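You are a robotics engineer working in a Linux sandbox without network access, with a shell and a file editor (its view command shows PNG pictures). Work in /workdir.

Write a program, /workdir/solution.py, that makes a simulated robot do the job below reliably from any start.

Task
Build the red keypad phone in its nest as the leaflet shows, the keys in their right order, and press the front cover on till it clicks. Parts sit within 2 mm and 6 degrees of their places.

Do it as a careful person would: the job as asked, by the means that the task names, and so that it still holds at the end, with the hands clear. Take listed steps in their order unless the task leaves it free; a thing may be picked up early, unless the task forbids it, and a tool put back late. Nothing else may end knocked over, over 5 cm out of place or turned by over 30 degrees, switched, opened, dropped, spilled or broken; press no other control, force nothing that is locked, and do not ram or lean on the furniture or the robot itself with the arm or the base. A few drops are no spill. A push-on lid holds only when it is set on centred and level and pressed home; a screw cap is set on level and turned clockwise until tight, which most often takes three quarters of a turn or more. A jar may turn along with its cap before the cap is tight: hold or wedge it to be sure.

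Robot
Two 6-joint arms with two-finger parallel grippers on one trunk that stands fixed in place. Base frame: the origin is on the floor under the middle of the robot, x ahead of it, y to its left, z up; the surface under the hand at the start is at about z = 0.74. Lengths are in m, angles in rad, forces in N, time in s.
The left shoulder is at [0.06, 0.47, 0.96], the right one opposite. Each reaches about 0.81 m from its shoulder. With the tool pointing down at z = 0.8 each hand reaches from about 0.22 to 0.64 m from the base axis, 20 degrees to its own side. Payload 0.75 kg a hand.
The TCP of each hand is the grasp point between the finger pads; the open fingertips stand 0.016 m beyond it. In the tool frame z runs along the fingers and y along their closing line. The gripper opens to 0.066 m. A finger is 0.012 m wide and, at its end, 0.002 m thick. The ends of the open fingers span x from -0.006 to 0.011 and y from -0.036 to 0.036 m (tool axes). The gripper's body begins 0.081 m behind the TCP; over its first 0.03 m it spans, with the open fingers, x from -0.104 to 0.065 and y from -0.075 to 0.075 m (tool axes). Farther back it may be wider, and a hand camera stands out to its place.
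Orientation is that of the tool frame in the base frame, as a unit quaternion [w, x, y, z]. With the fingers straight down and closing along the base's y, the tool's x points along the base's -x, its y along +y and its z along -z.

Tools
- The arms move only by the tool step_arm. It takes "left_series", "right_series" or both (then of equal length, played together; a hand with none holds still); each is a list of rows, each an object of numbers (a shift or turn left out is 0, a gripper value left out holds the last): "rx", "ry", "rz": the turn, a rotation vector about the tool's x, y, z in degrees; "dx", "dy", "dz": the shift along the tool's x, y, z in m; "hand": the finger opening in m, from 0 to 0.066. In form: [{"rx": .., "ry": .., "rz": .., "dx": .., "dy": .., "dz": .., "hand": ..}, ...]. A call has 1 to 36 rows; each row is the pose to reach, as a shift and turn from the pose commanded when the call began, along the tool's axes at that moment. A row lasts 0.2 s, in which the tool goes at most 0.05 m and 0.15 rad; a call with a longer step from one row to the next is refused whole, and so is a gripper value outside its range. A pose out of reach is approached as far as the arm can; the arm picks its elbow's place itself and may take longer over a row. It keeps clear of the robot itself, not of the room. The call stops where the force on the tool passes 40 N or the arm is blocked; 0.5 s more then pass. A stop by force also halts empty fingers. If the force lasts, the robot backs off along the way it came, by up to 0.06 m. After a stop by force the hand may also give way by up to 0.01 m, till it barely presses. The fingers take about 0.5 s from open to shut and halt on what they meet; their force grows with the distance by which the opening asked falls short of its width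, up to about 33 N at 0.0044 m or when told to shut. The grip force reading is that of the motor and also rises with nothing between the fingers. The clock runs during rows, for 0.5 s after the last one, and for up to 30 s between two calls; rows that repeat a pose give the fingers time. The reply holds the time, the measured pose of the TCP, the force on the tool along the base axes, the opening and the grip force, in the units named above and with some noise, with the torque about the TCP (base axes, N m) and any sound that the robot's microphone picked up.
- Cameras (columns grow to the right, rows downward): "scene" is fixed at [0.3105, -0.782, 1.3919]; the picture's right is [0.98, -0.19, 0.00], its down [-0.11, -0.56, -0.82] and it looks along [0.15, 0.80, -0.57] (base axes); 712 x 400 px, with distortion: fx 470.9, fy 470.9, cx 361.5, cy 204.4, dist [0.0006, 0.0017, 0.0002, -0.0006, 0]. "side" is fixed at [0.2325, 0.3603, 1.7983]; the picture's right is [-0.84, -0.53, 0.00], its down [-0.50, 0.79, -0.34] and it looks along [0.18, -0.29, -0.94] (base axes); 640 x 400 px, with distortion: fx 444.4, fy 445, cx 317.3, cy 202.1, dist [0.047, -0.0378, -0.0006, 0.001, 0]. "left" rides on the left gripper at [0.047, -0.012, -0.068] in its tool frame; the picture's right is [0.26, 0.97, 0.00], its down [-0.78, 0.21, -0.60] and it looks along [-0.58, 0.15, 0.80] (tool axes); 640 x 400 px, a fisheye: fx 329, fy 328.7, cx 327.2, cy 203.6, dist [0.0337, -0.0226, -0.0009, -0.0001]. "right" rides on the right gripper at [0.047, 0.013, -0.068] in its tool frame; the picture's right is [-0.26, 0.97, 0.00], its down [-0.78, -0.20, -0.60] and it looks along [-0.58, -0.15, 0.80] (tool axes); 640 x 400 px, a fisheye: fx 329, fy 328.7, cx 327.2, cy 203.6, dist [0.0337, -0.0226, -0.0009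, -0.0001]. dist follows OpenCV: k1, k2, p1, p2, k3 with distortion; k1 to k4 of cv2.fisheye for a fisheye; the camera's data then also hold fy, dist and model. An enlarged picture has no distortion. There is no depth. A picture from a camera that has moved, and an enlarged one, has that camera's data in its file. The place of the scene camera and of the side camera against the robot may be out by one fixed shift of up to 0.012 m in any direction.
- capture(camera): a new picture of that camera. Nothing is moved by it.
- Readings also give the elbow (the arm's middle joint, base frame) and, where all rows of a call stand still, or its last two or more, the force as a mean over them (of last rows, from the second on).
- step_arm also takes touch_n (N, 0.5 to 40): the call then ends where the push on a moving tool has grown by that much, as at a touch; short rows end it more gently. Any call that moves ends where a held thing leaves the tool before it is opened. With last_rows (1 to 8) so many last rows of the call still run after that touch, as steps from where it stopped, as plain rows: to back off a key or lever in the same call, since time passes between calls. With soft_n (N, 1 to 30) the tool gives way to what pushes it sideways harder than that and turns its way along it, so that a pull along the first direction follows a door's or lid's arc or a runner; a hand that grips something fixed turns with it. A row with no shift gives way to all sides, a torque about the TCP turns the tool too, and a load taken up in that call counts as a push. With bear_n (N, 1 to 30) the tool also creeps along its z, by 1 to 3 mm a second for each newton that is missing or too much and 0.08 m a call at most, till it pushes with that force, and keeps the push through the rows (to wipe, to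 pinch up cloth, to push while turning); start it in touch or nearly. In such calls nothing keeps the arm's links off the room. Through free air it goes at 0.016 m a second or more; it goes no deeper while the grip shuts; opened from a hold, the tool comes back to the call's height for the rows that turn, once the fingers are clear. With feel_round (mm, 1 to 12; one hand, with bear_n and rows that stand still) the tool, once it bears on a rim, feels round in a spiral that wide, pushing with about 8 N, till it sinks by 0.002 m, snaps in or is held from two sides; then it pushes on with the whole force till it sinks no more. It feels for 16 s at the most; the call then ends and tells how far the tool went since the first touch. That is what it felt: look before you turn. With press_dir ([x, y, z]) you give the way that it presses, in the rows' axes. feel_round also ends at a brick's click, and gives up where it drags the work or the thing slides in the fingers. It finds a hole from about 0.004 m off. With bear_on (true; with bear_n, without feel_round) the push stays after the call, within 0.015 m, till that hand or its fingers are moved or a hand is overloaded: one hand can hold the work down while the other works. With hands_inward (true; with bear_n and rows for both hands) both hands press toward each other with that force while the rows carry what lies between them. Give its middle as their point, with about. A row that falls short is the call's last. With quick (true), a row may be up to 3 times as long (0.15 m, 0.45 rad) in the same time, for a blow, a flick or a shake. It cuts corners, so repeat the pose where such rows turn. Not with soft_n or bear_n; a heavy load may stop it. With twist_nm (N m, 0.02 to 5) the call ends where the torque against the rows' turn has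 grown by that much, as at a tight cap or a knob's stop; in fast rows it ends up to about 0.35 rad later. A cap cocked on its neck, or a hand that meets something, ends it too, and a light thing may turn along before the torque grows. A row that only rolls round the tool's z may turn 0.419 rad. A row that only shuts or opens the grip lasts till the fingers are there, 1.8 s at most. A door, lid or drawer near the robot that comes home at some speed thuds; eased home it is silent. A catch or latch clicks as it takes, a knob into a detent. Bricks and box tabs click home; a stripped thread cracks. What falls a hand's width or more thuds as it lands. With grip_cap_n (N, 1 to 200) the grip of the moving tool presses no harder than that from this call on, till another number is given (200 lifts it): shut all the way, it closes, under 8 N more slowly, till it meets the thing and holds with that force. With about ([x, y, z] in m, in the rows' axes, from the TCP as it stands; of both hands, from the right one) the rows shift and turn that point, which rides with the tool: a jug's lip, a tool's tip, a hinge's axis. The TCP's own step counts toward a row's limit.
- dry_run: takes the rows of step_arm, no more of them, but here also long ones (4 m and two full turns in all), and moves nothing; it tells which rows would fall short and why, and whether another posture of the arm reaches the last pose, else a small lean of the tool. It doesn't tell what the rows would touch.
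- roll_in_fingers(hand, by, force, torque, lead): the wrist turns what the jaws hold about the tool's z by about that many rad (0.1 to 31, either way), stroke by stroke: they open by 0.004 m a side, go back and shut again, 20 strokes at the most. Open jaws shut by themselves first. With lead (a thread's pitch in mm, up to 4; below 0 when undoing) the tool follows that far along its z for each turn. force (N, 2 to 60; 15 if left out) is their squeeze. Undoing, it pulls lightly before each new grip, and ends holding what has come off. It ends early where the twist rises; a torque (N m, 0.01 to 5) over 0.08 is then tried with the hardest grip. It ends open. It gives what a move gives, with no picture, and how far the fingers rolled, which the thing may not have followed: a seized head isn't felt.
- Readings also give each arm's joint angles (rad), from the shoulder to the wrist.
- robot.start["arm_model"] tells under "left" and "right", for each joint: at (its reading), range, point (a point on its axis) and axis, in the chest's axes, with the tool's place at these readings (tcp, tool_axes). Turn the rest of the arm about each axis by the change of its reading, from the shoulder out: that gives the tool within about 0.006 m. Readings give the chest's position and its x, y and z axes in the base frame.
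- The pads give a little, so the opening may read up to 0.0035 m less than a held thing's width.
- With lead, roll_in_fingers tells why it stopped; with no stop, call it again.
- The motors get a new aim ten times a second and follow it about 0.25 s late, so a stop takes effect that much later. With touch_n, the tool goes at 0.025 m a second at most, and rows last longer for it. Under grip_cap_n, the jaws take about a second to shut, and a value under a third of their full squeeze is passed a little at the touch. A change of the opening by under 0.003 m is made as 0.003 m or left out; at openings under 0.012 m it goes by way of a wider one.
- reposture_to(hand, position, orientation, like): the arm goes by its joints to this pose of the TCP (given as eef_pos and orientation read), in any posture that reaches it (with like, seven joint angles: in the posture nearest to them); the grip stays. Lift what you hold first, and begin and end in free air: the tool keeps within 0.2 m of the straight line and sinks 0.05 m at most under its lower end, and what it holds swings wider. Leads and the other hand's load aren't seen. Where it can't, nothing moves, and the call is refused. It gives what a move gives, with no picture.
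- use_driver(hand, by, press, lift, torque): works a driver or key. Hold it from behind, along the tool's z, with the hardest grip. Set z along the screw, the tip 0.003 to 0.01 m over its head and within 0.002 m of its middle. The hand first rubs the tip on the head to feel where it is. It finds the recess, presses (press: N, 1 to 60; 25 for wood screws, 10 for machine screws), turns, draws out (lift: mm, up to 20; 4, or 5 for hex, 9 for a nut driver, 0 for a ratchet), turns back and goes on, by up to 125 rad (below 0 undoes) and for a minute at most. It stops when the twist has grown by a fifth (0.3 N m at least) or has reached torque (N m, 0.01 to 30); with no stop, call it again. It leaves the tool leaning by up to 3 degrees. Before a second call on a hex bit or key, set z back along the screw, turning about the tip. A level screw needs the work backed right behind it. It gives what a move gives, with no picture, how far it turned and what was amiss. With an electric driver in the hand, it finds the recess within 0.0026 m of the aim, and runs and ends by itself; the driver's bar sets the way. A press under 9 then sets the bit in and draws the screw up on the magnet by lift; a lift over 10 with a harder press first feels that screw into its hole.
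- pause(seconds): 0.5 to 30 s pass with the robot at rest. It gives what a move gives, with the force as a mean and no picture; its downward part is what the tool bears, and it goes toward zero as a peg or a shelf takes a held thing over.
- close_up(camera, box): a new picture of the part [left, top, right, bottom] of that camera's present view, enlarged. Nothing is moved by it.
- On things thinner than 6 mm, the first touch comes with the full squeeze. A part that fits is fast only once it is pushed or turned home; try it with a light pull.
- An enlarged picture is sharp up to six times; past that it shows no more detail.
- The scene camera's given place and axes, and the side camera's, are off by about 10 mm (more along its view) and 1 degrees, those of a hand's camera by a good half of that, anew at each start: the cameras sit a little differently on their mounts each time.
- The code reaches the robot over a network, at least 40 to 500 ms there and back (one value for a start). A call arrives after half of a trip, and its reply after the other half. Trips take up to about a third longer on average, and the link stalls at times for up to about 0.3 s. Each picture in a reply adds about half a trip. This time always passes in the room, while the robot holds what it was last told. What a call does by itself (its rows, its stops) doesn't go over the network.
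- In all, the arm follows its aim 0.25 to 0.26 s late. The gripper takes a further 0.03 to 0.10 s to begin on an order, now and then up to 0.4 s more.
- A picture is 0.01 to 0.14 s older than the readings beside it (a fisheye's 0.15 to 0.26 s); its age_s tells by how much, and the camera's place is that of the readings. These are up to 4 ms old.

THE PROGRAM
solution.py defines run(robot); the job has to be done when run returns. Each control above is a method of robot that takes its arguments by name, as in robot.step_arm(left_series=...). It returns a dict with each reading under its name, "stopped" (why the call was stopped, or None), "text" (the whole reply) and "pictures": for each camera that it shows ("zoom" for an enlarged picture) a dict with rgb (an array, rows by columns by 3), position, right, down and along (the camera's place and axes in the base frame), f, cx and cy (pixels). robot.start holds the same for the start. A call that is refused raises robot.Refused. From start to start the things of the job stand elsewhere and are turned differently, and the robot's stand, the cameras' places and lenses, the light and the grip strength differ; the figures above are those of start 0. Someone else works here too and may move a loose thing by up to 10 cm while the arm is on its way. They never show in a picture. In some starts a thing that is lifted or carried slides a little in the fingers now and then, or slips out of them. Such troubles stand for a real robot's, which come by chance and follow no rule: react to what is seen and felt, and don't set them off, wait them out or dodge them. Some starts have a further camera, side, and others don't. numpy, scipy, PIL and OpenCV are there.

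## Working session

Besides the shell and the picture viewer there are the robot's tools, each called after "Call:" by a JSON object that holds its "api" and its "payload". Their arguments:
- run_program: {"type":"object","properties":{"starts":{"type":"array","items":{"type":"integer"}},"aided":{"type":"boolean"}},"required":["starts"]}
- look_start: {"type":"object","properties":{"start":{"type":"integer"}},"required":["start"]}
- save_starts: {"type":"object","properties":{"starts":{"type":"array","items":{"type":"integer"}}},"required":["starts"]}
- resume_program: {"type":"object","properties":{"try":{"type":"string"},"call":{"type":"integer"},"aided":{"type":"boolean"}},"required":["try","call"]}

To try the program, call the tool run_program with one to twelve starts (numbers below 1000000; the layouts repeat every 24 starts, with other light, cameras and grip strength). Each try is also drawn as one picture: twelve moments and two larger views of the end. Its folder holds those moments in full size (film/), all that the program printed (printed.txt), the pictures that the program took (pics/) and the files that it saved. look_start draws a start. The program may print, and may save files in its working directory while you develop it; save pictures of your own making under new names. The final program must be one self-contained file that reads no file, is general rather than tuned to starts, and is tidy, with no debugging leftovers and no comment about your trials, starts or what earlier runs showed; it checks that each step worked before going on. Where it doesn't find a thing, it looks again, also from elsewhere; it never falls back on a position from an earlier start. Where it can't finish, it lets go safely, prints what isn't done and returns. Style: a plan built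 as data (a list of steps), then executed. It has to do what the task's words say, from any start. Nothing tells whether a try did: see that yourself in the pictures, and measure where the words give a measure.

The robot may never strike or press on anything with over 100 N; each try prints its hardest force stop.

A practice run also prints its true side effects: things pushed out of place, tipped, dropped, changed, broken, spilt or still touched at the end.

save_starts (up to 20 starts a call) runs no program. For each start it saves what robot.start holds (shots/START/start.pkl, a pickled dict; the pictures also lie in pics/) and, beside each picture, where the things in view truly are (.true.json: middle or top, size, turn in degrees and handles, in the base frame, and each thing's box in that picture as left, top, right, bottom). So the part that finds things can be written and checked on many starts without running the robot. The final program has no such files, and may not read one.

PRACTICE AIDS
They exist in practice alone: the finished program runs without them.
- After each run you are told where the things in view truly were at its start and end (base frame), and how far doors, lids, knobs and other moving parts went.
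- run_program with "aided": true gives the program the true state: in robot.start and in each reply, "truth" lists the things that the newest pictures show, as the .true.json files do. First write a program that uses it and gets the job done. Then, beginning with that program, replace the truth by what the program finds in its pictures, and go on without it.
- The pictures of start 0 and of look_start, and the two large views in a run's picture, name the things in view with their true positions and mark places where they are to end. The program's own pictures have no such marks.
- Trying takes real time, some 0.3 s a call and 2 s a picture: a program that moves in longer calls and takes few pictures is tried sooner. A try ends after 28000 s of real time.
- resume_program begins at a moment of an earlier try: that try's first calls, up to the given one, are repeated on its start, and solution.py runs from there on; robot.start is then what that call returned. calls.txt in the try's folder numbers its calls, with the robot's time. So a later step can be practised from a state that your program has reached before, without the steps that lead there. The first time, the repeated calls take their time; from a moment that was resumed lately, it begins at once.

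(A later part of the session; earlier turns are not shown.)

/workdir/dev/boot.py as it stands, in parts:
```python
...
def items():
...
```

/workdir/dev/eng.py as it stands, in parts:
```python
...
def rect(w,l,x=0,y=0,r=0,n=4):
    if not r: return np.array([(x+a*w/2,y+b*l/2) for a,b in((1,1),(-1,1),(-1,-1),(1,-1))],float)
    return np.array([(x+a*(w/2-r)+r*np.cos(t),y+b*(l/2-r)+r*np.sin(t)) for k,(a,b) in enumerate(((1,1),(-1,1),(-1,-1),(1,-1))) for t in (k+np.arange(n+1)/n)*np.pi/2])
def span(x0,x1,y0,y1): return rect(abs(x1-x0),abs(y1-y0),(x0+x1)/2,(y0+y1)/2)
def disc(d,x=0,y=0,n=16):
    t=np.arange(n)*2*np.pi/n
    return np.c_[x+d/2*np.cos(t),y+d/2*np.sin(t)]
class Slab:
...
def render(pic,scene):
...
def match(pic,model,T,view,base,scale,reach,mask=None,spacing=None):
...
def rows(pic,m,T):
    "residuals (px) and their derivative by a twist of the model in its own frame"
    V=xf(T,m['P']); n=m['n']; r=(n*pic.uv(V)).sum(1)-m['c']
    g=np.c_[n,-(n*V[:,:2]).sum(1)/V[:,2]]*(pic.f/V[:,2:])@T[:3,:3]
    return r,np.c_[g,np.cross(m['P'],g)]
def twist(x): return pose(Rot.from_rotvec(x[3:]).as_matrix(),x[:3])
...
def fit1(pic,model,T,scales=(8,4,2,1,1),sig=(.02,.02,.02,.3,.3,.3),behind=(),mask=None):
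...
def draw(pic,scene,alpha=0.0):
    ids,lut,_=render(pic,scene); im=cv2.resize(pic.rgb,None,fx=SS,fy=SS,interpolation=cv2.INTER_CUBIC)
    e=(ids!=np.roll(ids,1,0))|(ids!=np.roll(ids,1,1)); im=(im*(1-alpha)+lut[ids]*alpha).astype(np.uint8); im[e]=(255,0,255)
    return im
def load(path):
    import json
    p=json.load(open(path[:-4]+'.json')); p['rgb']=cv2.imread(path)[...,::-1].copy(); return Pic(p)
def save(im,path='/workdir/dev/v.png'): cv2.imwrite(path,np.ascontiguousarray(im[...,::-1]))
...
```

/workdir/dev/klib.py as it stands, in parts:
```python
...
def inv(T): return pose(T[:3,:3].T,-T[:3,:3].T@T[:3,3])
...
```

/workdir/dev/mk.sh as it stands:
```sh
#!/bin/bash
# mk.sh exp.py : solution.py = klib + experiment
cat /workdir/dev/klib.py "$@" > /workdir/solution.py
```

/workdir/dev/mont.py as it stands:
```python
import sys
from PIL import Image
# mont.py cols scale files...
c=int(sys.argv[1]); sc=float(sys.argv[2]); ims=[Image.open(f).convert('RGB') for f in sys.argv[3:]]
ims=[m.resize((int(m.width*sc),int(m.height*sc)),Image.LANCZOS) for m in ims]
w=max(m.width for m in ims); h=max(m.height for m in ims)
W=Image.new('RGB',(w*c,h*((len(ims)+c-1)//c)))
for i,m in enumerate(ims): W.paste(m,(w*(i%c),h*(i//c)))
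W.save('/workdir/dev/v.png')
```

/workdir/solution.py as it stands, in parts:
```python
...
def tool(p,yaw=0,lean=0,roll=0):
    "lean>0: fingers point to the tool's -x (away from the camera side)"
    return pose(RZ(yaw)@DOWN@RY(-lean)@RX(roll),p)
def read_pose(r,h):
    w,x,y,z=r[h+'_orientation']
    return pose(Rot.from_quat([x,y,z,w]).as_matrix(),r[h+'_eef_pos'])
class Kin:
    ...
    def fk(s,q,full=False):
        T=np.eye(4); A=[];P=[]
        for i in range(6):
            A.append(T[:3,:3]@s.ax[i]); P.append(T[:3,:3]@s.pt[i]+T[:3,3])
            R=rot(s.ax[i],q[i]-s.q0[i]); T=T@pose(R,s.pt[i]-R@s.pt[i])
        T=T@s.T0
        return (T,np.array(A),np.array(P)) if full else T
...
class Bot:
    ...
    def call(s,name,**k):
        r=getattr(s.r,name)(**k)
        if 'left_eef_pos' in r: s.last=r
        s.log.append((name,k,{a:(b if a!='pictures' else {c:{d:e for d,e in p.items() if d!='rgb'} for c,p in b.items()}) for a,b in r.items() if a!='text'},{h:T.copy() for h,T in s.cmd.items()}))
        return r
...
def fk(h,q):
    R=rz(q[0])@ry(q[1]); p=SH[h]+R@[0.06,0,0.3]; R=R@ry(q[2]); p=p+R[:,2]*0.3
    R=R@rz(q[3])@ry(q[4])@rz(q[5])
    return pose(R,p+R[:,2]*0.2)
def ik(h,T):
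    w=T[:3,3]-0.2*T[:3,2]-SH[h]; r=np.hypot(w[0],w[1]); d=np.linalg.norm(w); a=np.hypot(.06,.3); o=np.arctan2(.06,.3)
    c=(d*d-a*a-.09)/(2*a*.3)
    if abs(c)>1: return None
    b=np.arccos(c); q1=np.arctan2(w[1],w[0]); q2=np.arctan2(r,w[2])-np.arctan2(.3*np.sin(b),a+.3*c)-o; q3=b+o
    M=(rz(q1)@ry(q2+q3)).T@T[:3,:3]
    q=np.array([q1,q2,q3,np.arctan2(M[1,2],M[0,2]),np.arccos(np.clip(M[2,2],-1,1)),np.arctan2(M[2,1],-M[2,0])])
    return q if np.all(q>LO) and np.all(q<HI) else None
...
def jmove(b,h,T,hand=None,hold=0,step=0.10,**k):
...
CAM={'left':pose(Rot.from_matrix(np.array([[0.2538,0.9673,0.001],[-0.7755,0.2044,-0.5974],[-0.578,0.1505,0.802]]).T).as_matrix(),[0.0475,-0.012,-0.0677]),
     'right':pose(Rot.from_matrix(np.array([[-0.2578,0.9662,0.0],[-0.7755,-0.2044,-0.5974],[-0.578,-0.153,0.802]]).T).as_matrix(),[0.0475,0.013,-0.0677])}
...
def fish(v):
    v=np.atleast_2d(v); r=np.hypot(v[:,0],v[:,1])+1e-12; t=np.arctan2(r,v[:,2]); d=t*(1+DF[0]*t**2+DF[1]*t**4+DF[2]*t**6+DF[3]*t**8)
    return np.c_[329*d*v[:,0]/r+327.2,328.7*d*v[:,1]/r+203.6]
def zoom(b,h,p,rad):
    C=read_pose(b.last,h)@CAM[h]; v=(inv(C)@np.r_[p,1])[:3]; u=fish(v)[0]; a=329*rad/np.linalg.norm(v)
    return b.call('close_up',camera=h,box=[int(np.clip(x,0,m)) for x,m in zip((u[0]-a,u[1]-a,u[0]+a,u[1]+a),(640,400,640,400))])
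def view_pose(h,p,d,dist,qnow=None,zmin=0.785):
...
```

View /workdir/dev/v.png

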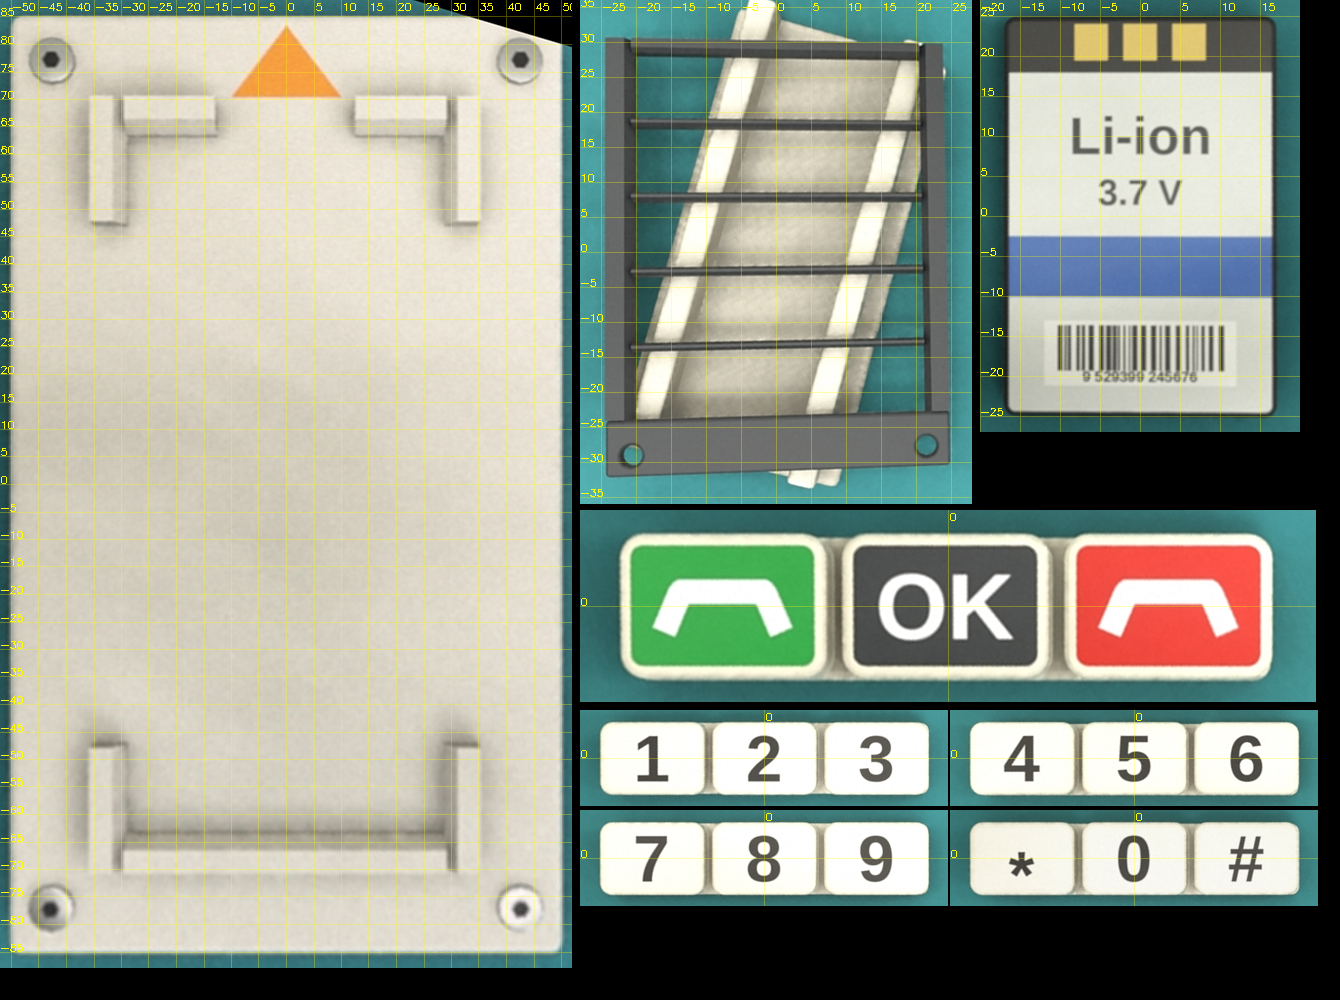

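```bash
cd /workdir; cat > dev/pm.py <<'E'
from eng import *
def box(c,z0,z1,x0,x1,y0,y1,**k): return Slab(c,z0,z1,span(x0,x1,y0,y1),**k)
def corners(c,z0,z1,x,y,w,l,ax,ay,t,ch,**k):
    out=[]
    for a in(1,-1):
        for b in(1,-1):
            out.append(Slab(c,z0,z1,span(x+a*w/2,x+a*(w/2+t),y+b*(l/2+t),y+b*(l/2-ay)),top=span(x+a*(w/2+ch),x+a*(w/2+t),y+b*(l/2+t),y+b*(l/2-ay)),**k))
            out.append(Slab(c,z0,z1,span(x+a*w/2,x+a*(w/2-ax),y+b*l/2,y+b*(l/2+t)),top=span(x+a*w/2,x+a*(w/2-ax),y+b*(l/2+ch),y+b*(l/2+t)),**k))
    return out
PAR={};BUILD={}
def model(**par):
    def deco(f): PAR[f.__name__]=par; BUILD[f.__name__]=f; return f
    return deco
@model(L=170,H=10,sx=42.5,sy=77,sd=8.2,hd=2.8,sz=0.5,ay0=70.5,ay1=83,aw=10,bh=5,bi=28.3,bo=34.3,bt=30.3,by=46,ci=62.3,co=68.3,ct=64.3,cx=12.3)
def nest(p):
    H=p.H;m=[Slab('white',0,H,rect(100,p.L,r=1.5)),Slab('yellow',H,H,[(-p.aw,p.ay0),(p.aw,p.ay0),(0,p.ay1)])]
    for a in(1,-1):
        for b in(1,-1):
            m+=[Slab('grey',H,H+p.sz,disc(p.sd,a*p.sx,b*p.sy)),Slab('dark',H+p.sz,H+p.sz,disc(p.hd,a*p.sx,b*p.sy,12))]
            m+=[Slab('white',H,H+p.bh,span(a*p.bi,a*p.bo,b*p.by,b*p.co),top=span(a*p.bt,a*p.bo,b*p.by,b*p.co))]
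        m+=[Slab('white',H,H+p.bh,span(a*p.cx,a*p.bi,p.ci,p.co),top=span(a*p.cx,a*p.bi,p.ct,p.co))]
    return m+[Slab('white',H,H+p.bh,span(-p.bi,p.bi,-p.ci,-p.co),top=span(-p.bi,p.bi,-p.ct,-p.co))]
@model(L=124,H=9,r=5.5,wall=1.6,fl=1.5,tw=7,ty=65.7,gx=6,gy=8.6,gs=2.2,gz=4.5,lx0=-18,lx1=-3,ly=34,lp=3.5,lw=0.9,px=18,py=54,qx=21.3,qy=-56,bd=5,bz=7.5,pd=2.4,pz=10,tip=12,
  by=-18,bw=34.6,bl=50.6,ba=6,sx=-10.5,sy=34,sw=20.6,sl=14.6,sa=4.2,mx=14.5,my=34,mw=10.6,ma=3.7,t=1.4,ch=0.7,gh=4)
def shell(p):
    m=[Slab('red',0,p.fl,rect(56-2*p.wall,p.L-2*p.wall,r=p.r-p.wall),shade=0.8,weight=0),Slab('red',0,p.H,rect(56,p.L,r=p.r),[rect(56-2*p.wall,p.L-2*p.wall,r=p.r-p.wall)]),box('red',2,p.H,-p.tw,p.tw,p.L/2,p.ty)]
    m+=[Slab('yellow',p.fl,p.gz,rect(p.gs,p.gs,a*p.gx,p.gy)) for a in(-1,0,1)]
    m+=[box('dark',p.fl,p.fl,p.lx0,p.lx1,p.ly+a*p.lp-p.lw/2,p.ly+a*p.lp+p.lw/2) for a in(-1,0,1)]
    for x,y in((p.px,p.py),(-p.px,p.py),(p.qx,p.qy),(-p.qx,p.qy)):
        m+=[Slab('red',p.fl,p.bz,disc(p.bd,x,y),shade=0.9),Slab('red',p.bz,p.pz,disc(p.pd,x,y,10),weight=0.5),Slab('red',p.pz,p.tip,disc(p.pd,x,y,10),top=disc(0.6,x,y,10),weight=0)]
    for x,y,w,l,a in((0,p.by,p.bw,p.bl,p.ba),(p.sx,p.sy,p.sw,p.sl,p.sa),(p.mx,p.my,p.mw,p.mw,p.ma)): m+=corners('red',p.fl,p.gh,x,y,w,l,a,a,p.t,p.ch,shade=0.9)
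    return m
@model(L=124,H=8,r=5.5,kx=21.5,k0=-53,k1=2,dx=24,d0=5,d1=45.5,wx=19,w0=14,w1=41,lx=5.8,ly=51.7,lp=1.8,lw=0.9,th=1.5)
def cover(p):
    key=span(-p.kx,p.kx,p.k0,p.k1); win=span(-p.wx,p.wx,p.w0,p.w1)
    return [Slab('red',0,p.H-p.th,rect(56,p.L,r=p.r),[rect(53,p.L-3,r=p.r-1.5)]),Slab('red',p.H-p.th,p.H,rect(56,p.L,r=p.r),[key,win]),Slab('dark',p.H,p.H,span(-p.dx,p.dx,p.d0,p.d1),[win])]+[box('dark',p.H,p.H,-p.lx,p.lx,p.ly+a*p.lp-p.lw/2,p.ly+a*p.lp+p.lw/2) for a in(-1,0,1)]
@model(L=50,H=5.5,r=1.5,wx=16.5,w0=-24.5,w1=18,b0=-10,b1=-2.6,gx=6.1,gw=4.2,g0=19.4,g1=24)
def battery(p):
    return [Slab('dark',0,p.H,rect(34,p.L,r=p.r)),box('white',p.H,p.H,-p.wx,p.wx,p.w0,p.w1),box('blue',p.H,p.H,-p.wx,p.wx,p.b0,p.b1),box('grey',p.H,p.H,-10.3,10.5,-20.5,-13.6,weight=0,shade=0.8)]+[box('yellow',p.H,p.H,a*p.gx-p.gw/2,a*p.gx+p.gw/2,p.g0,p.g1) for a in(-1,0,1)]
@model(L=14,H=5,r=3,w=15,l=9,r2=3,dz=0)
def speaker(p): return [Slab('dark',0,p.H,rect(20,p.L,r=p.r)),Slab('white',p.H+p.dz,p.H+p.dz,rect(p.w,p.l,r=p.r2))]
@model(H=5,d=8)
def motor(p): return [Slab('grey',0,p.H,disc(10,n=24)),Slab('blue',p.H,p.H,disc(p.d,n=24))]
@model(L=6,H=4,r=1.3,w=13,l=5,r2=1)
def earpiece(p): return [Slab('dark',0,p.H,rect(14,p.L,r=p.r)),Slab('yellow',p.H,p.H,rect(p.w,p.l,r=p.r2))]
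@model(L=118,H=1.2,r=4,wx=23.3,w0=-51.6,w1=4.6,dx=14,dy=-1.4,dp=11,dd=5.6,px=17.7,py=53.6,qx=21.2,qy=-55.6,hd=2.8,yx=8,y0=9.5,y1=13,gy=27.4,gw=42.6,gl=34.6,ga=6,ey=52.5,ew=14.6,el=6.6,eax=2.8,eay=2.5,t=1.5,ch=0.7,gh=3.2)
def board(p):
    H=p.H; m=[Slab('green',0,H,rect(50,p.L,r=p.r),[disc(p.hd,x,y,10) for x,y in((p.px,p.py),(-p.px,p.py),(p.qx,p.qy),(-p.qx,p.qy))]),box('white',H,H,-p.wx,p.wx,p.w0,p.w1),box('yellow',H,H,-p.yx,p.yx,p.y0,p.y1)]
    m+=[Slab('grey',H,H,disc(p.dd,a*p.dx,p.dy-b*p.dp)) for a in(-1,0,1) for b in range(5)]
    return m+corners('white',H,p.gh,0,p.gy,p.gw,p.gl,p.ga,p.ga,p.t,p.ch)+corners('white',H,p.gh,0,p.ey,p.ew,p.el,p.eax,p.eay,p.t,p.ch)
@model(L=34,H=4,sx=19.5,s0=-11,s1=15.5,yx=8,y0=-16.5,y1=-12.5)
def display(p): return [Slab('white',0,p.H,rect(42,p.L,r=0.6)),box('navy',p.H,p.H,-p.sx,p.sx,p.s0,p.s1),box('yellow',p.H,p.H,-p.yx,p.yx,p.y0,p.y1)]
@model(L=64,H=3,b=-24,ix=21,it=22,y0=-13.2,dp=11,rw=1.2,top=30.5,hx=21.2,hy=-28.5,hd=2.9,Hb=3)
def frame(p):
    m=[Slab('dark',0,p.Hb,span(-24.5,24.5,-p.L/2,p.b),[disc(p.hd,a*p.hx,p.hy,12) for a in(1,-1)],shade=1.3)]
    m+=[Slab('dark',0,p.H,span(a*p.ix,a*24.5,p.b,p.L/2),top=span(a*p.it,a*24.5,p.b,p.L/2),shade=1.2) for a in(1,-1)]
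    return m+[Slab('dark',0,p.H,rect(2*p.ix,p.rw,0,p.y0+i*p.dp)) for i in range(4)]+[box('dark',0,p.H,-p.ix,p.ix,p.top,p.L/2)]
@model(L=9,H=7,h=3.5,r=1.5,kw=13,kl=9,kr=1.5,bw=41)
def key(p): return [Slab('white',0,p.h,rect(p.bw,p.L,r=p.r))]+[Slab('white',p.h,p.H,rect(p.kw,p.kl,x,0,r=p.kr)) for x in(-14,0,14)]
from types import SimpleNamespace as NS
import os,json
if os.path.exists('/workdir/dev/par.json'):
    for k,v in json.load(open('/workdir/dev/par.json')).items(): PAR[k].update({a:b for a,b in v.items() if a in PAR[k]})
def build(k,**o): return BUILD[k](NS(**{**PAR[k],**o}))
def edges(m): return np.vstack([r for b in m for r in(b.hi,b.lo)]),np.vstack([r[b.next] for b in m for r in(b.hi,b.lo)])
def fitpar(k,views,scales=(3,2,1.5,1,1),fixed=(),prior=1.0,write=True,masks=None):
    "views: [pic,T]"
    names=[n for n in PAR[k] if n not in fixed]; x0=np.array([PAR[k][n] for n in names],float); x=x0.copy(); K=len(x)
    for sc in scales:
        m0=build(k,**dict(zip(names,x))); A,B=edges(m0); D=[]
        for i in range(K):
            y=x.copy(); y[i]+=0.01; a,b=edges(build(k,**dict(zip(names,y)))); D.append(((a-A)/0.01,(b-B)/0.01))
        ms=[]
        for j,v in enumerate(views):
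            ids,lut,first=render(v[0],[(m0,v[1])]); m=match(v[0],m0,v[1],(ids,lut),first[0],sc,4,None if masks is None else masks[j],spacing=4); e=m['e']
            t=(np.linalg.norm(m['P']-A[e],axis=1)/np.linalg.norm(B[e]-A[e],axis=1))[:,None]
            m['dP']=np.stack([a[e]*(1-t)+b[e]*t for a,b in D],-1); ms.append(m)
        for it in range(6):
            N=K+6*len(views); H=np.eye(N)*1e-3; g=np.zeros(N); H[:K,:K]=np.eye(K)/prior**2*10; g[:K]=(x-x0)/prior**2*10
            for j,(v,m) in enumerate(zip(views,ms)):
                r,J=rows(v[0],m,v[1]); w=m['w']/(1+(r/(sc*(1.5 if it<3 else 0.8)))**2)**2/sc**2; m['r']=r
                J=np.c_[np.einsum('nc,nck->nk',J[:,:3],m['dP']),J]; i=np.r_[:K,K+6*j:K+6*j+6]
                H[np.ix_(i,i)]+=J.T@(J*w[:,None]); g[i]+=J.T@(w*r)
            d=-np.linalg.solve(H,g); x+=d[:K]
            for j,(v,m) in enumerate(zip(views,ms)): v[1]=v[1]@twist(d[K+6*j:K+6*j+6]); m['P']=m['P']+m['dP']@d[:K]
    sd=np.sqrt(np.diag(np.linalg.inv(H)))[:K]
    print(k,' '.join('%s=%.2f%s'%(n,v,'?' if s>0.15 else '') for n,v,s in zip(names,x,sd)),'| q',[round(float((m['w']*np.exp(-0.5*m['r']**2)).sum()/m['all']),2) for m in ms])
    PAR[k].update(zip(names,map(float,x)))
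    if write: json.dump(PAR,open('/workdir/dev/par.json','w'))
E
cat > dev/fp.py <<'E'
import sys; sys.path.insert(0,'/workdir/dev')
from pm import *
res=pickle.load(open('/workdir/dev/boot.pkl','rb'))
from boot import items
rng=np.random.default_rng(1)
for k in sys.argv[1:]:
    views=[];fs=[]
    for f,n,kk,W,tilt in items():
        if kk!=k or n=='call key row' : continue
        pic=load(f); m=build(k)
        if f in res: T0=res[f][2]
        else: T0=inv(pic.T)@W
        best=[]
        for i in range(10 if f in res else 60):
            T=T0@twist(np.r_[rng.normal(0,.003 if f in res else .008,3),rng.normal(0,0.03 if f in res else .2,2),0]*(i>0))
            T,mm,q=fit1(pic,m,T,(10,6,4,3,2),(.02,.02,.02,.1,.1,.1)); best.append((q*min(1,mm['all']/30),T))
        q,T=max(best,key=lambda b:b[0])
        if q>0.5: views.append([pic,T]); fs.append((f,n))
    fitpar(k,views)
    for (f,n),v in zip(fs,views): res[f]=(k,n,v[1],1)
pickle.dump(res,open('/workdir/dev/boot.pkl','wb'))
E
time python3 dev/fp.py nest shell cover battery speaker motor earpiece board display frame key
```

```text
nest L=170.19 H=8.32 sx=42.28 sy=76.38 sd=8.01 hd=2.69 sz=2.21 ay0=70.46 ay1=83.14 aw=9.87 bh=5.11 bi=28.05 bo=34.31 bt=30.62 by=46.71 ci=62.50 co=68.42 ct=64.90 cx=12.24 | q [0.91, 0.82, 0.72, 0.89, 0.7, 0.63]
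shell L=124.17 H=5.62 r=6.01 wall=1.66 fl=1.18 tw=6.90 ty=65.40 gx=6.00 gy=8.77 gs=1.92 gz=4.60 lx0=-17.87 lx1=-3.10 ly=34.00 lp=3.51 lw=0.97 px=17.99 py=53.98 qx=20.99 qy=-56.10 bd=5.15 bz=7.05 pd=2.41 pz=9.89? tip=12.00? by=-18.01 bw=34.65 bl=50.72 ba=5.90 sx=-10.52 sy=33.94 sw=20.73 sl=14.68 sa=4.00 mx=14.45 my=33.92 mw=10.71 ma=3.94 t=1.61 ch=0.95 gh=3.96 | q [0.86, 0.85, 0.83, 0.81, 0.84]
cover L=124.17 H=7.90 r=5.99 kx=21.83 k0=-52.13 k1=3.77 dx=24.19 d0=6.64 d1=46.52 wx=20.19 w0=15.09 w1=42.98 lx=5.65 ly=52.31 lp=1.78 lw=0.88 th=2.47 | q [0.6, 0.77, 0.68, 0.59, 0.58, 0.7]
battery L=50.00 H=5.43 r=1.59 wx=16.41 w0=-24.45 w1=17.97 b0=-10.07 b1=-2.59 gx=6.12 gw=4.17 g0=19.51 g1=24.11 | q [0.96, 0.95, 0.94, 0.98, 0.85]
speaker L=13.92 H=4.69 r=2.92 w=15.12 l=9.03 r2=2.97 dz=0.35 | q [0.95, 0.93, 0.87, 0.94, 0.95, 0.89]
motor H=5.00? d=8.06 | q [0.77, 0.6, 0.7, 0.56, 0.52]
earpiece L=5.88 H=3.51 r=0.92 w=13.09 l=5.05 r2=0.58 | q [0.97, 0.94, 0.98, 0.99, 0.94]
board L=117.07 H=1.27 r=3.81 wx=23.13 w0=-51.28 w1=4.03 dx=13.78 dy=-1.91 dp=10.85 dd=5.48 px=17.74 py=53.26 qx=20.72 qy=-55.16 hd=2.82 yx=7.90 y0=8.90 y1=12.39 gy=26.66 gw=42.19 gl=34.29 ga=5.91 ey=51.82 ew=14.61 el=6.63 eax=2.48 eay=2.44 t=1.52 ch=0.70 gh=3.15 | q [0.77, 0.87, 0.84, 0.71, 0.77, 0.7]
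display L=34.15 H=3.54 sx=19.45 s0=-10.95 s1=15.58 yx=8.46 y0=-16.61 y1=-12.41 | q [0.75, 0.8, 0.68, 0.78, 0.62]
frame L=63.54 H=2.39 b=-23.99 ix=20.86 it=21.91 y0=-13.59 dp=10.97 rw=1.05 top=29.76 hx=21.00 hy=-28.93 hd=3.18 Hb=2.40 | q [0.72, 0.8, 0.74, 0.72, 0.82, 0.77]
key L=8.99 H=6.20 h=3.05 r=1.24 kw=12.92 kl=8.99 kr=1.47 bw=41.18 | q [0.82, 0.74, 0.79, 0.87, 0.82, 0.89, 0.8, 0.84, 0.76, 0.72, 0.78, 0.78, 0.74, 0.78, 0.67, 0.63, 0.68, 0.73, 0.76]
real	0m47.832s
user	0m47.933s
sys	0m0.943s
```

```bash
cd /workdir; cat > dev/ov.py <<'E'
import sys; sys.path.insert(0,'/workdir/dev')
from pm import *
res=pickle.load(open('/workdir/dev/boot.pkl','rb'))
def O(run,n,x,y,w=660,h=440,gain=1):
    f='/workdir/runs/009_start%d/pics/%03d_zoom.png'%(run,n); p=load(f); p.rgb=np.clip(p.rgb*float(gain),0,255).astype(np.uint8)
    return draw(p,[(build(res[f][0]),res[f][2])])[y:y+h,x:x+w]
E
python3 - <<'E'
import sys; sys.path.insert(0,'/workdir/dev')
from ov import *
save(np.vstack([np.hstack([O(12,12,200,320,gain=1.6),O(12,28,360,220)]),np.hstack([O(12,212,380,120),O(12,120,300,240,gain=1.5)])]))
E
```

```text
(no output)
```

View /workdir/dev/v.png

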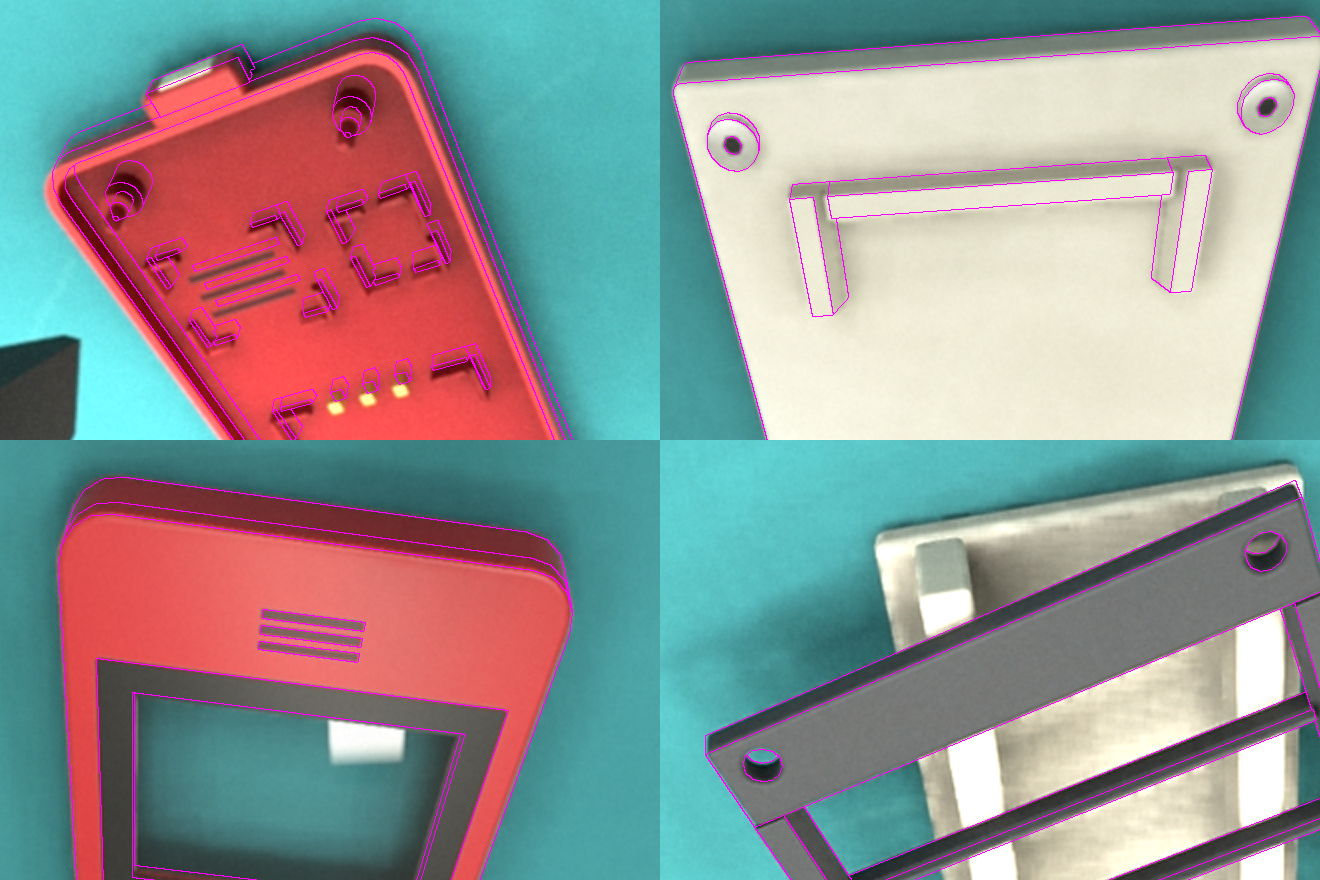

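```bash
cd /workdir
cat > dev/e5.py <<'E'
def safe(T,zmin=0.79):
    pts=np.array([[0,y,0.016,1] for y in(-.036,.036)]+[[x,y,z,1] for x in(-.104,.065) for y in(-.075,.075) for z in(-.081,-.13)])@T.T
    return pts[:,2].min()>zmin and pts[:,0].max()<0.69
def run(robot):
    b=Bot(robot); rng=np.random.default_rng(3)
    tr={t['name']:t for t in robot.start['truth']}
    oy=tr['ringer speaker']['centre'][1]-0.232; N=np.array([0.54,0.012+oy,0.75])
    home={'left':tool([0.36,0.3,0.92]),'right':tool([0.36,-0.3,0.92])}
    jmove(b,'right',home['right']); jmove(b,'left',home['left'])
    if oy>0.02:
        for h in('left','right'):
            for o in (0.066,0.045,0.02,0.0):
                jmove(b,h,home[h],hand=o,hold=5)
                T=read_pose(b.last,h)
                zoom(b,h,T[:3,3]+T[:3,2]*0.005,0.045)
                if o==0.02: zoom(b,h,T[:3,3]+T[:3,2]*0.012,0.018); b.call('close_up',camera=h,box=[0,0,640,400])
        P=np.array([0.36,0.05,0.80])
        for yaw in(90,45,0,-45,-90,-135):
            jmove(b,'left',tool(P+[0,0,0.016],yaw),hand=0.03,hold=3)
            if yaw==90:
                for d in ((-0.3,-1,0.35),(-0.3,-1,0.5),(-0.3,-1,0.7)):
                    V=view_pose('right',P,d,0.22,zmin=0.775)
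                    if V is not None: break
                jmove(b,'right',V,hand=0.066,hold=3)
            zoom(b,'right',P+[0,0,0.015],0.045)
        b.save(); return
    for h in('left','right'):
        n=0
        while n<26:
            p=np.array([rng.uniform(0.3,0.6),rng.uniform(-0.15,0.15)+(0.06 if h=='left' else -0.06),rng.uniform(0.82,0.93)])
            T=tool(p,rng.uniform(-180,180),rng.uniform(-35,35),rng.uniform(-15,15)); q=ik(h,T)
            if q is None or q[2]<0.5 or not safe(T): continue
            C=inv(T@CAM[h]); u=fish(np.array([(C@np.r_[N+[a*.085,c*.05,0],1])[:3] for a in(1,-1) for c in(1,-1)]))
            if u[:,1].min()<10 or u[:,1].max()>250 or u[:,0].min()<130 or u[:,0].max()>520: continue
            qa=ik(h,b.cmd[h])
            if not all(safe(fk(h,qa+(q-qa)*t),0.78) for t in np.linspace(0,1,12)): continue
            n+=1; jmove(b,h,T,hold=2); zoom(b,h,N,0.105)
            if n%5==0:
                for s in(1,-1):
                    jmove(b,h,q+s*np.array([.04,-.03,.05,.06,.06,.06])); jmove(b,h,q,hold=2); zoom(b,h,N,0.105)
        U=b.cmd[h].copy(); U[2,3]=max(0.88,U[2,3]); jmove(b,h,U); jmove(b,h,home[h])
    b.save()
E
dev/mk.sh dev/e5.py
```

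```text
(no output)
```

Call:
{"api": "run_program", "payload": {"starts": [0,12,2,7], "aided": true}}

```text
start 0: the program ran to its end; ended at 49 s after 36 calls; force stops 0; side effects: none; picture: runs/010_start0/film.png
truly, at the start (base frame, m): red back shell middle [0.371, 0.086, 0.746], turned 10.0 degrees; white battery middle [0.564, 0.243, 0.743], turned -117.0 degrees; ringer speaker middle [0.49, 0.282, 0.753], turned -90.0 degrees; keypad board middle [0.591, 0.426, 0.748], turned -82.0 degrees; small display middle [0.632, -0.037, 0.753], turned -75.0 degrees; earpiece middle [0.49, 0.382, 0.753], turned -90.0 degrees; key frame middle [0.439, -0.035, 0.741], turned -70.0 degrees; call key row middle [0.611, -0.109, 0.752], turned -104.0 degrees; key row one to three middle [0.407, -0.105, 0.743], turned -115.0 degrees; key row four to six middle [0.652, -0.168, 0.743], turned -87.0 degrees; key row seven to nine middle [0.467, -0.126, 0.754], turned -92.0 degrees; star key row middle [0.493, -0.11, 0.752], turned -86.0 degrees; red front cover middle [0.631, -0.313, 0.744], turned -146.0 degrees
truly, at the end (base frame, m): red back shell middle [0.371, 0.086, 0.746], turned 10.0 degrees; white battery middle [0.564, 0.243, 0.743], turned -117.0 degrees; ringer speaker middle [0.49, 0.282, 0.753], turned -90.0 degrees; keypad board middle [0.591, 0.426, 0.748], turned -82.0 degrees; small display middle [0.632, -0.037, 0.753], turned -75.0 degrees; earpiece middle [0.49, 0.382, 0.753], turned -90.0 degrees; key frame middle [0.439, -0.035, 0.741], turned -70.0 degrees; call key row middle [0.611, -0.109, 0.752], turned -104.0 degrees; key row one to three middle [0.407, -0.105, 0.743], turned -115.0 degrees; key row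 four to six middle [0.652, -0.168, 0.743], turned -87.0 degrees; key row seven to nine middle [0.467, -0.126, 0.754], turned -92.0 degrees; star key row middle [0.493, -0.11, 0.752], turned -86.0 degrees; red front cover middle [0.631, -0.313, 0.744], turned -146.0 degrees; leaflet middle [0.792, 0.123, 0.873], turned -85.0 degrees

start 12: the program ran to its end; ended at 244 s after 172 calls; force stops 0; side effects: none; picture: runs/010_start12/film.png
truly, at the start (base frame, m): red back shell middle [0.336, 0.014, 0.746], turned 118.0 degrees; white battery middle [0.629, 0.184, 0.743], turned -95.0 degrees; ringer speaker middle [0.49, 0.232, 0.753], turned -90.0 degrees; vibration motor middle [0.49, 0.282, 0.753], turned -90.0 degrees; keypad board middle [0.622, 0.383, 0.741], turned -88.0 degrees; small display middle [0.607, -0.097, 0.747], turned -83.0 degrees; earpiece middle [0.49, 0.333, 0.753], turned -90.0 degrees; key frame middle [0.528, -0.088, 0.752], turned -75.0 degrees; call key row middle [0.612, -0.227, 0.743], turned -90.0 degrees; key row one to three middle [0.404, -0.148, 0.743], turned -108.0 degrees; key row four to six middle [0.681, -0.205, 0.743], turned -95.0 degrees; key row seven to nine middle [0.466, -0.07, 0.743], turned -100.0 degrees; star key row middle [0.425, -0.088, 0.743], turned -94.0 degrees; red front cover middle [0.544, -0.314, 0.744], turned 169.0 degrees
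truly, at the end (base frame, m): red back shell middle [0.336, 0.014, 0.746], turned 118.0 degrees; white battery middle [0.629, 0.184, 0.743], turned -95.0 degrees; ringer speaker middle [0.49, 0.232, 0.753], turned -90.0 degrees; keypad board middle [0.622, 0.383, 0.741], turned -88.0 degrees; small display middle [0.607, -0.097, 0.747], turned -83.0 degrees; earpiece middle [0.49, 0.333, 0.753], turned -90.0 degrees; key frame middle [0.528, -0.088, 0.752], turned -75.0 degrees; call key row middle [0.612, -0.227, 0.743], turned -90.0 degrees; key row one to three middle [0.404, -0.148, 0.743], turned -108.0 degrees; key row four to six middle [0.681, -0.205, 0.743], turned -95.0 degrees; key row seven to nine middle [0.466, -0.07, 0.743], turned -100.0 degrees; star key row middle [0.425, -0.088, 0.743], turned -94.0 degrees; red front cover middle [0.544, -0.314, 0.744], turned 169.0 degrees

start 2: the program ran to its end; ended at 219 s after 172 calls; force stops 0; side effects: none; picture: runs/010_start2/film.png
truly, at the start (base frame, m): red back shell middle [0.353, 0.219, 0.746], turned -13.0 degrees; white battery middle [0.547, 0.154, 0.743], turned -126.0 degrees; ringer speaker middle [0.49, 0.232, 0.753], turned -90.0 degrees; vibration motor middle [0.49, 0.282, 0.753], turned -90.0 degrees; keypad board middle [0.697, 0.319, 0.747], turned -83.0 degrees; small display middle [0.627, -0.07, 0.751], turned -91.0 degrees; earpiece middle [0.491, 0.337, 0.753], turned -88.0 degrees; key frame middle [0.537, -0.108, 0.75], turned -92.0 degrees; call key row middle [0.701, -0.149, 0.743], turned -89.0 degrees; key row one to three middle [0.393, -0.069, 0.743], turned -121.0 degrees; key row four to six middle [0.557, -0.252, 0.743],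 turned -108.0 degrees; key row seven to nine middle [0.672, -0.1, 0.743], turned -81.0 degrees; star key row middle [0.416, -0.169, 0.743], turned -80.0 degrees; red front cover middle [0.632, -0.3, 0.744], turned 166.0 degrees
truly, at the end (base frame, m): red back shell middle [0.353, 0.219, 0.746], turned -13.0 degrees; white battery middle [0.547, 0.154, 0.743], turned -126.0 degrees; ringer speaker middle [0.49, 0.232, 0.753], turned -90.0 degrees; vibration motor middle [0.49, 0.282, 0.753], turned -90.0 degrees; keypad board middle [0.697, 0.319, 0.747], turned -83.0 degrees; small display middle [0.627, -0.07, 0.751], turned -91.0 degrees; earpiece middle [0.491, 0.337, 0.753], turned -88.0 degrees; key frame middle [0.537, -0.108, 0.75], turned -92.0 degrees; call key row middle [0.701, -0.149, 0.743], turned -89.0 degrees; key row one to three middle [0.393, -0.069, 0.743], turned -121.0 degrees; key row four to six middle [0.557, -0.252, 0.743], turned -108.0 degrees; key row seven to nine middle [0.672, -0.1, 0.743], turned -81.0 degrees; star key row middle [0.416, -0.169, 0.743], turned -80.0 degrees; red front cover middle [0.632, -0.3, 0.744], turned 166.0 degrees

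start 7: the program ran to its end; ended at 265 s after 170 calls; force stops 0; side effects: none; picture: runs/010_start7/film.png
truly, at the start (base frame, m): red back shell middle [0.358, 0.077, 0.746], turned -57.0 degrees; white battery middle [0.566, 0.136, 0.743], turned -94.0 degrees; ringer speaker middle [0.491, 0.228, 0.753], turned -90.0 degrees; vibration motor middle [0.49, 0.282, 0.753], turned -90.0 degrees; keypad board middle [0.589, 0.305, 0.749], turned -96.0 degrees; small display middle [0.629, -0.1, 0.753], turned -101.0 degrees; earpiece middle [0.49, 0.332, 0.753], turned -90.0 degrees; key frame middle [0.484, -0.086, 0.748], turned -96.0 degrees; call key row middle [0.606, -0.21, 0.745], turned -90.0 degrees; key row one to three middle [0.421, -0.113, 0.743], turned -77.0 degrees; key row four to six middle [0.684, -0.125, 0.743], turned -111.0 degrees; key row seven to nine middle [0.474, -0.212, 0.743], turned -95.0 degrees; star key row middle [0.515, -0.182, 0.754], turned -87.0 degrees; red front cover middle [0.732, -0.258, 0.744], turned 59.0 degrees
truly, at the end (base frame, m): red back shell middle [0.358, 0.077, 0.746], turned -57.0 degrees; white battery middle [0.566, 0.136, 0.743], turned -94.0 degrees; ringer speaker middle [0.491, 0.228, 0.753], turned -90.0 degrees; vibration motor middle [0.49, 0.282, 0.753], turned -90.0 degrees; keypad board middle [0.589, 0.305, 0.749], turned -96.0 degrees; small display middle [0.629, -0.1, 0.753], turned -101.0 degrees; earpiece middle [0.49, 0.332, 0.753], turned -90.0 degrees; key frame middle [0.484, -0.086, 0.748], turned -96.0 degrees; call key row middle [0.606, -0.21, 0.745], turned -90.0 degrees; key row one to three middle [0.421, -0.113, 0.743], turned -77.0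 degrees; key row four to six middle [0.684, -0.125, 0.743], turned -111.0 degrees; key row seven to nine middle [0.474, -0.212, 0.743], turned -95.0 degrees; star key row middle [0.515, -0.182, 0.754], turned -87.0 degrees; red front cover middle [0.732, -0.258, 0.744], turned 59.0 degrees
```

```bash
cd /workdir; cd runs/010_start0/pics; ls *zoom.png | tr '\n' ' '; python3 /workdir/dev/mont.py 4 0.52 $(ls *zoom.png | head -6) $(ls *zoom.png | tail -6)
```

```text
005_zoom.png 007_zoom.png 009_zoom.png 010_zoom.png 012_zoom.png 014_zoom.png 016_zoom.png 019_zoom.png 021_zoom.png 022_zoom.png 023_zoom.png 026_zoom.png 031_zoom.png 033_zoom.png 036_zoom.png 038_zoom.png 041_zoom.png 043_zoom.png 
```

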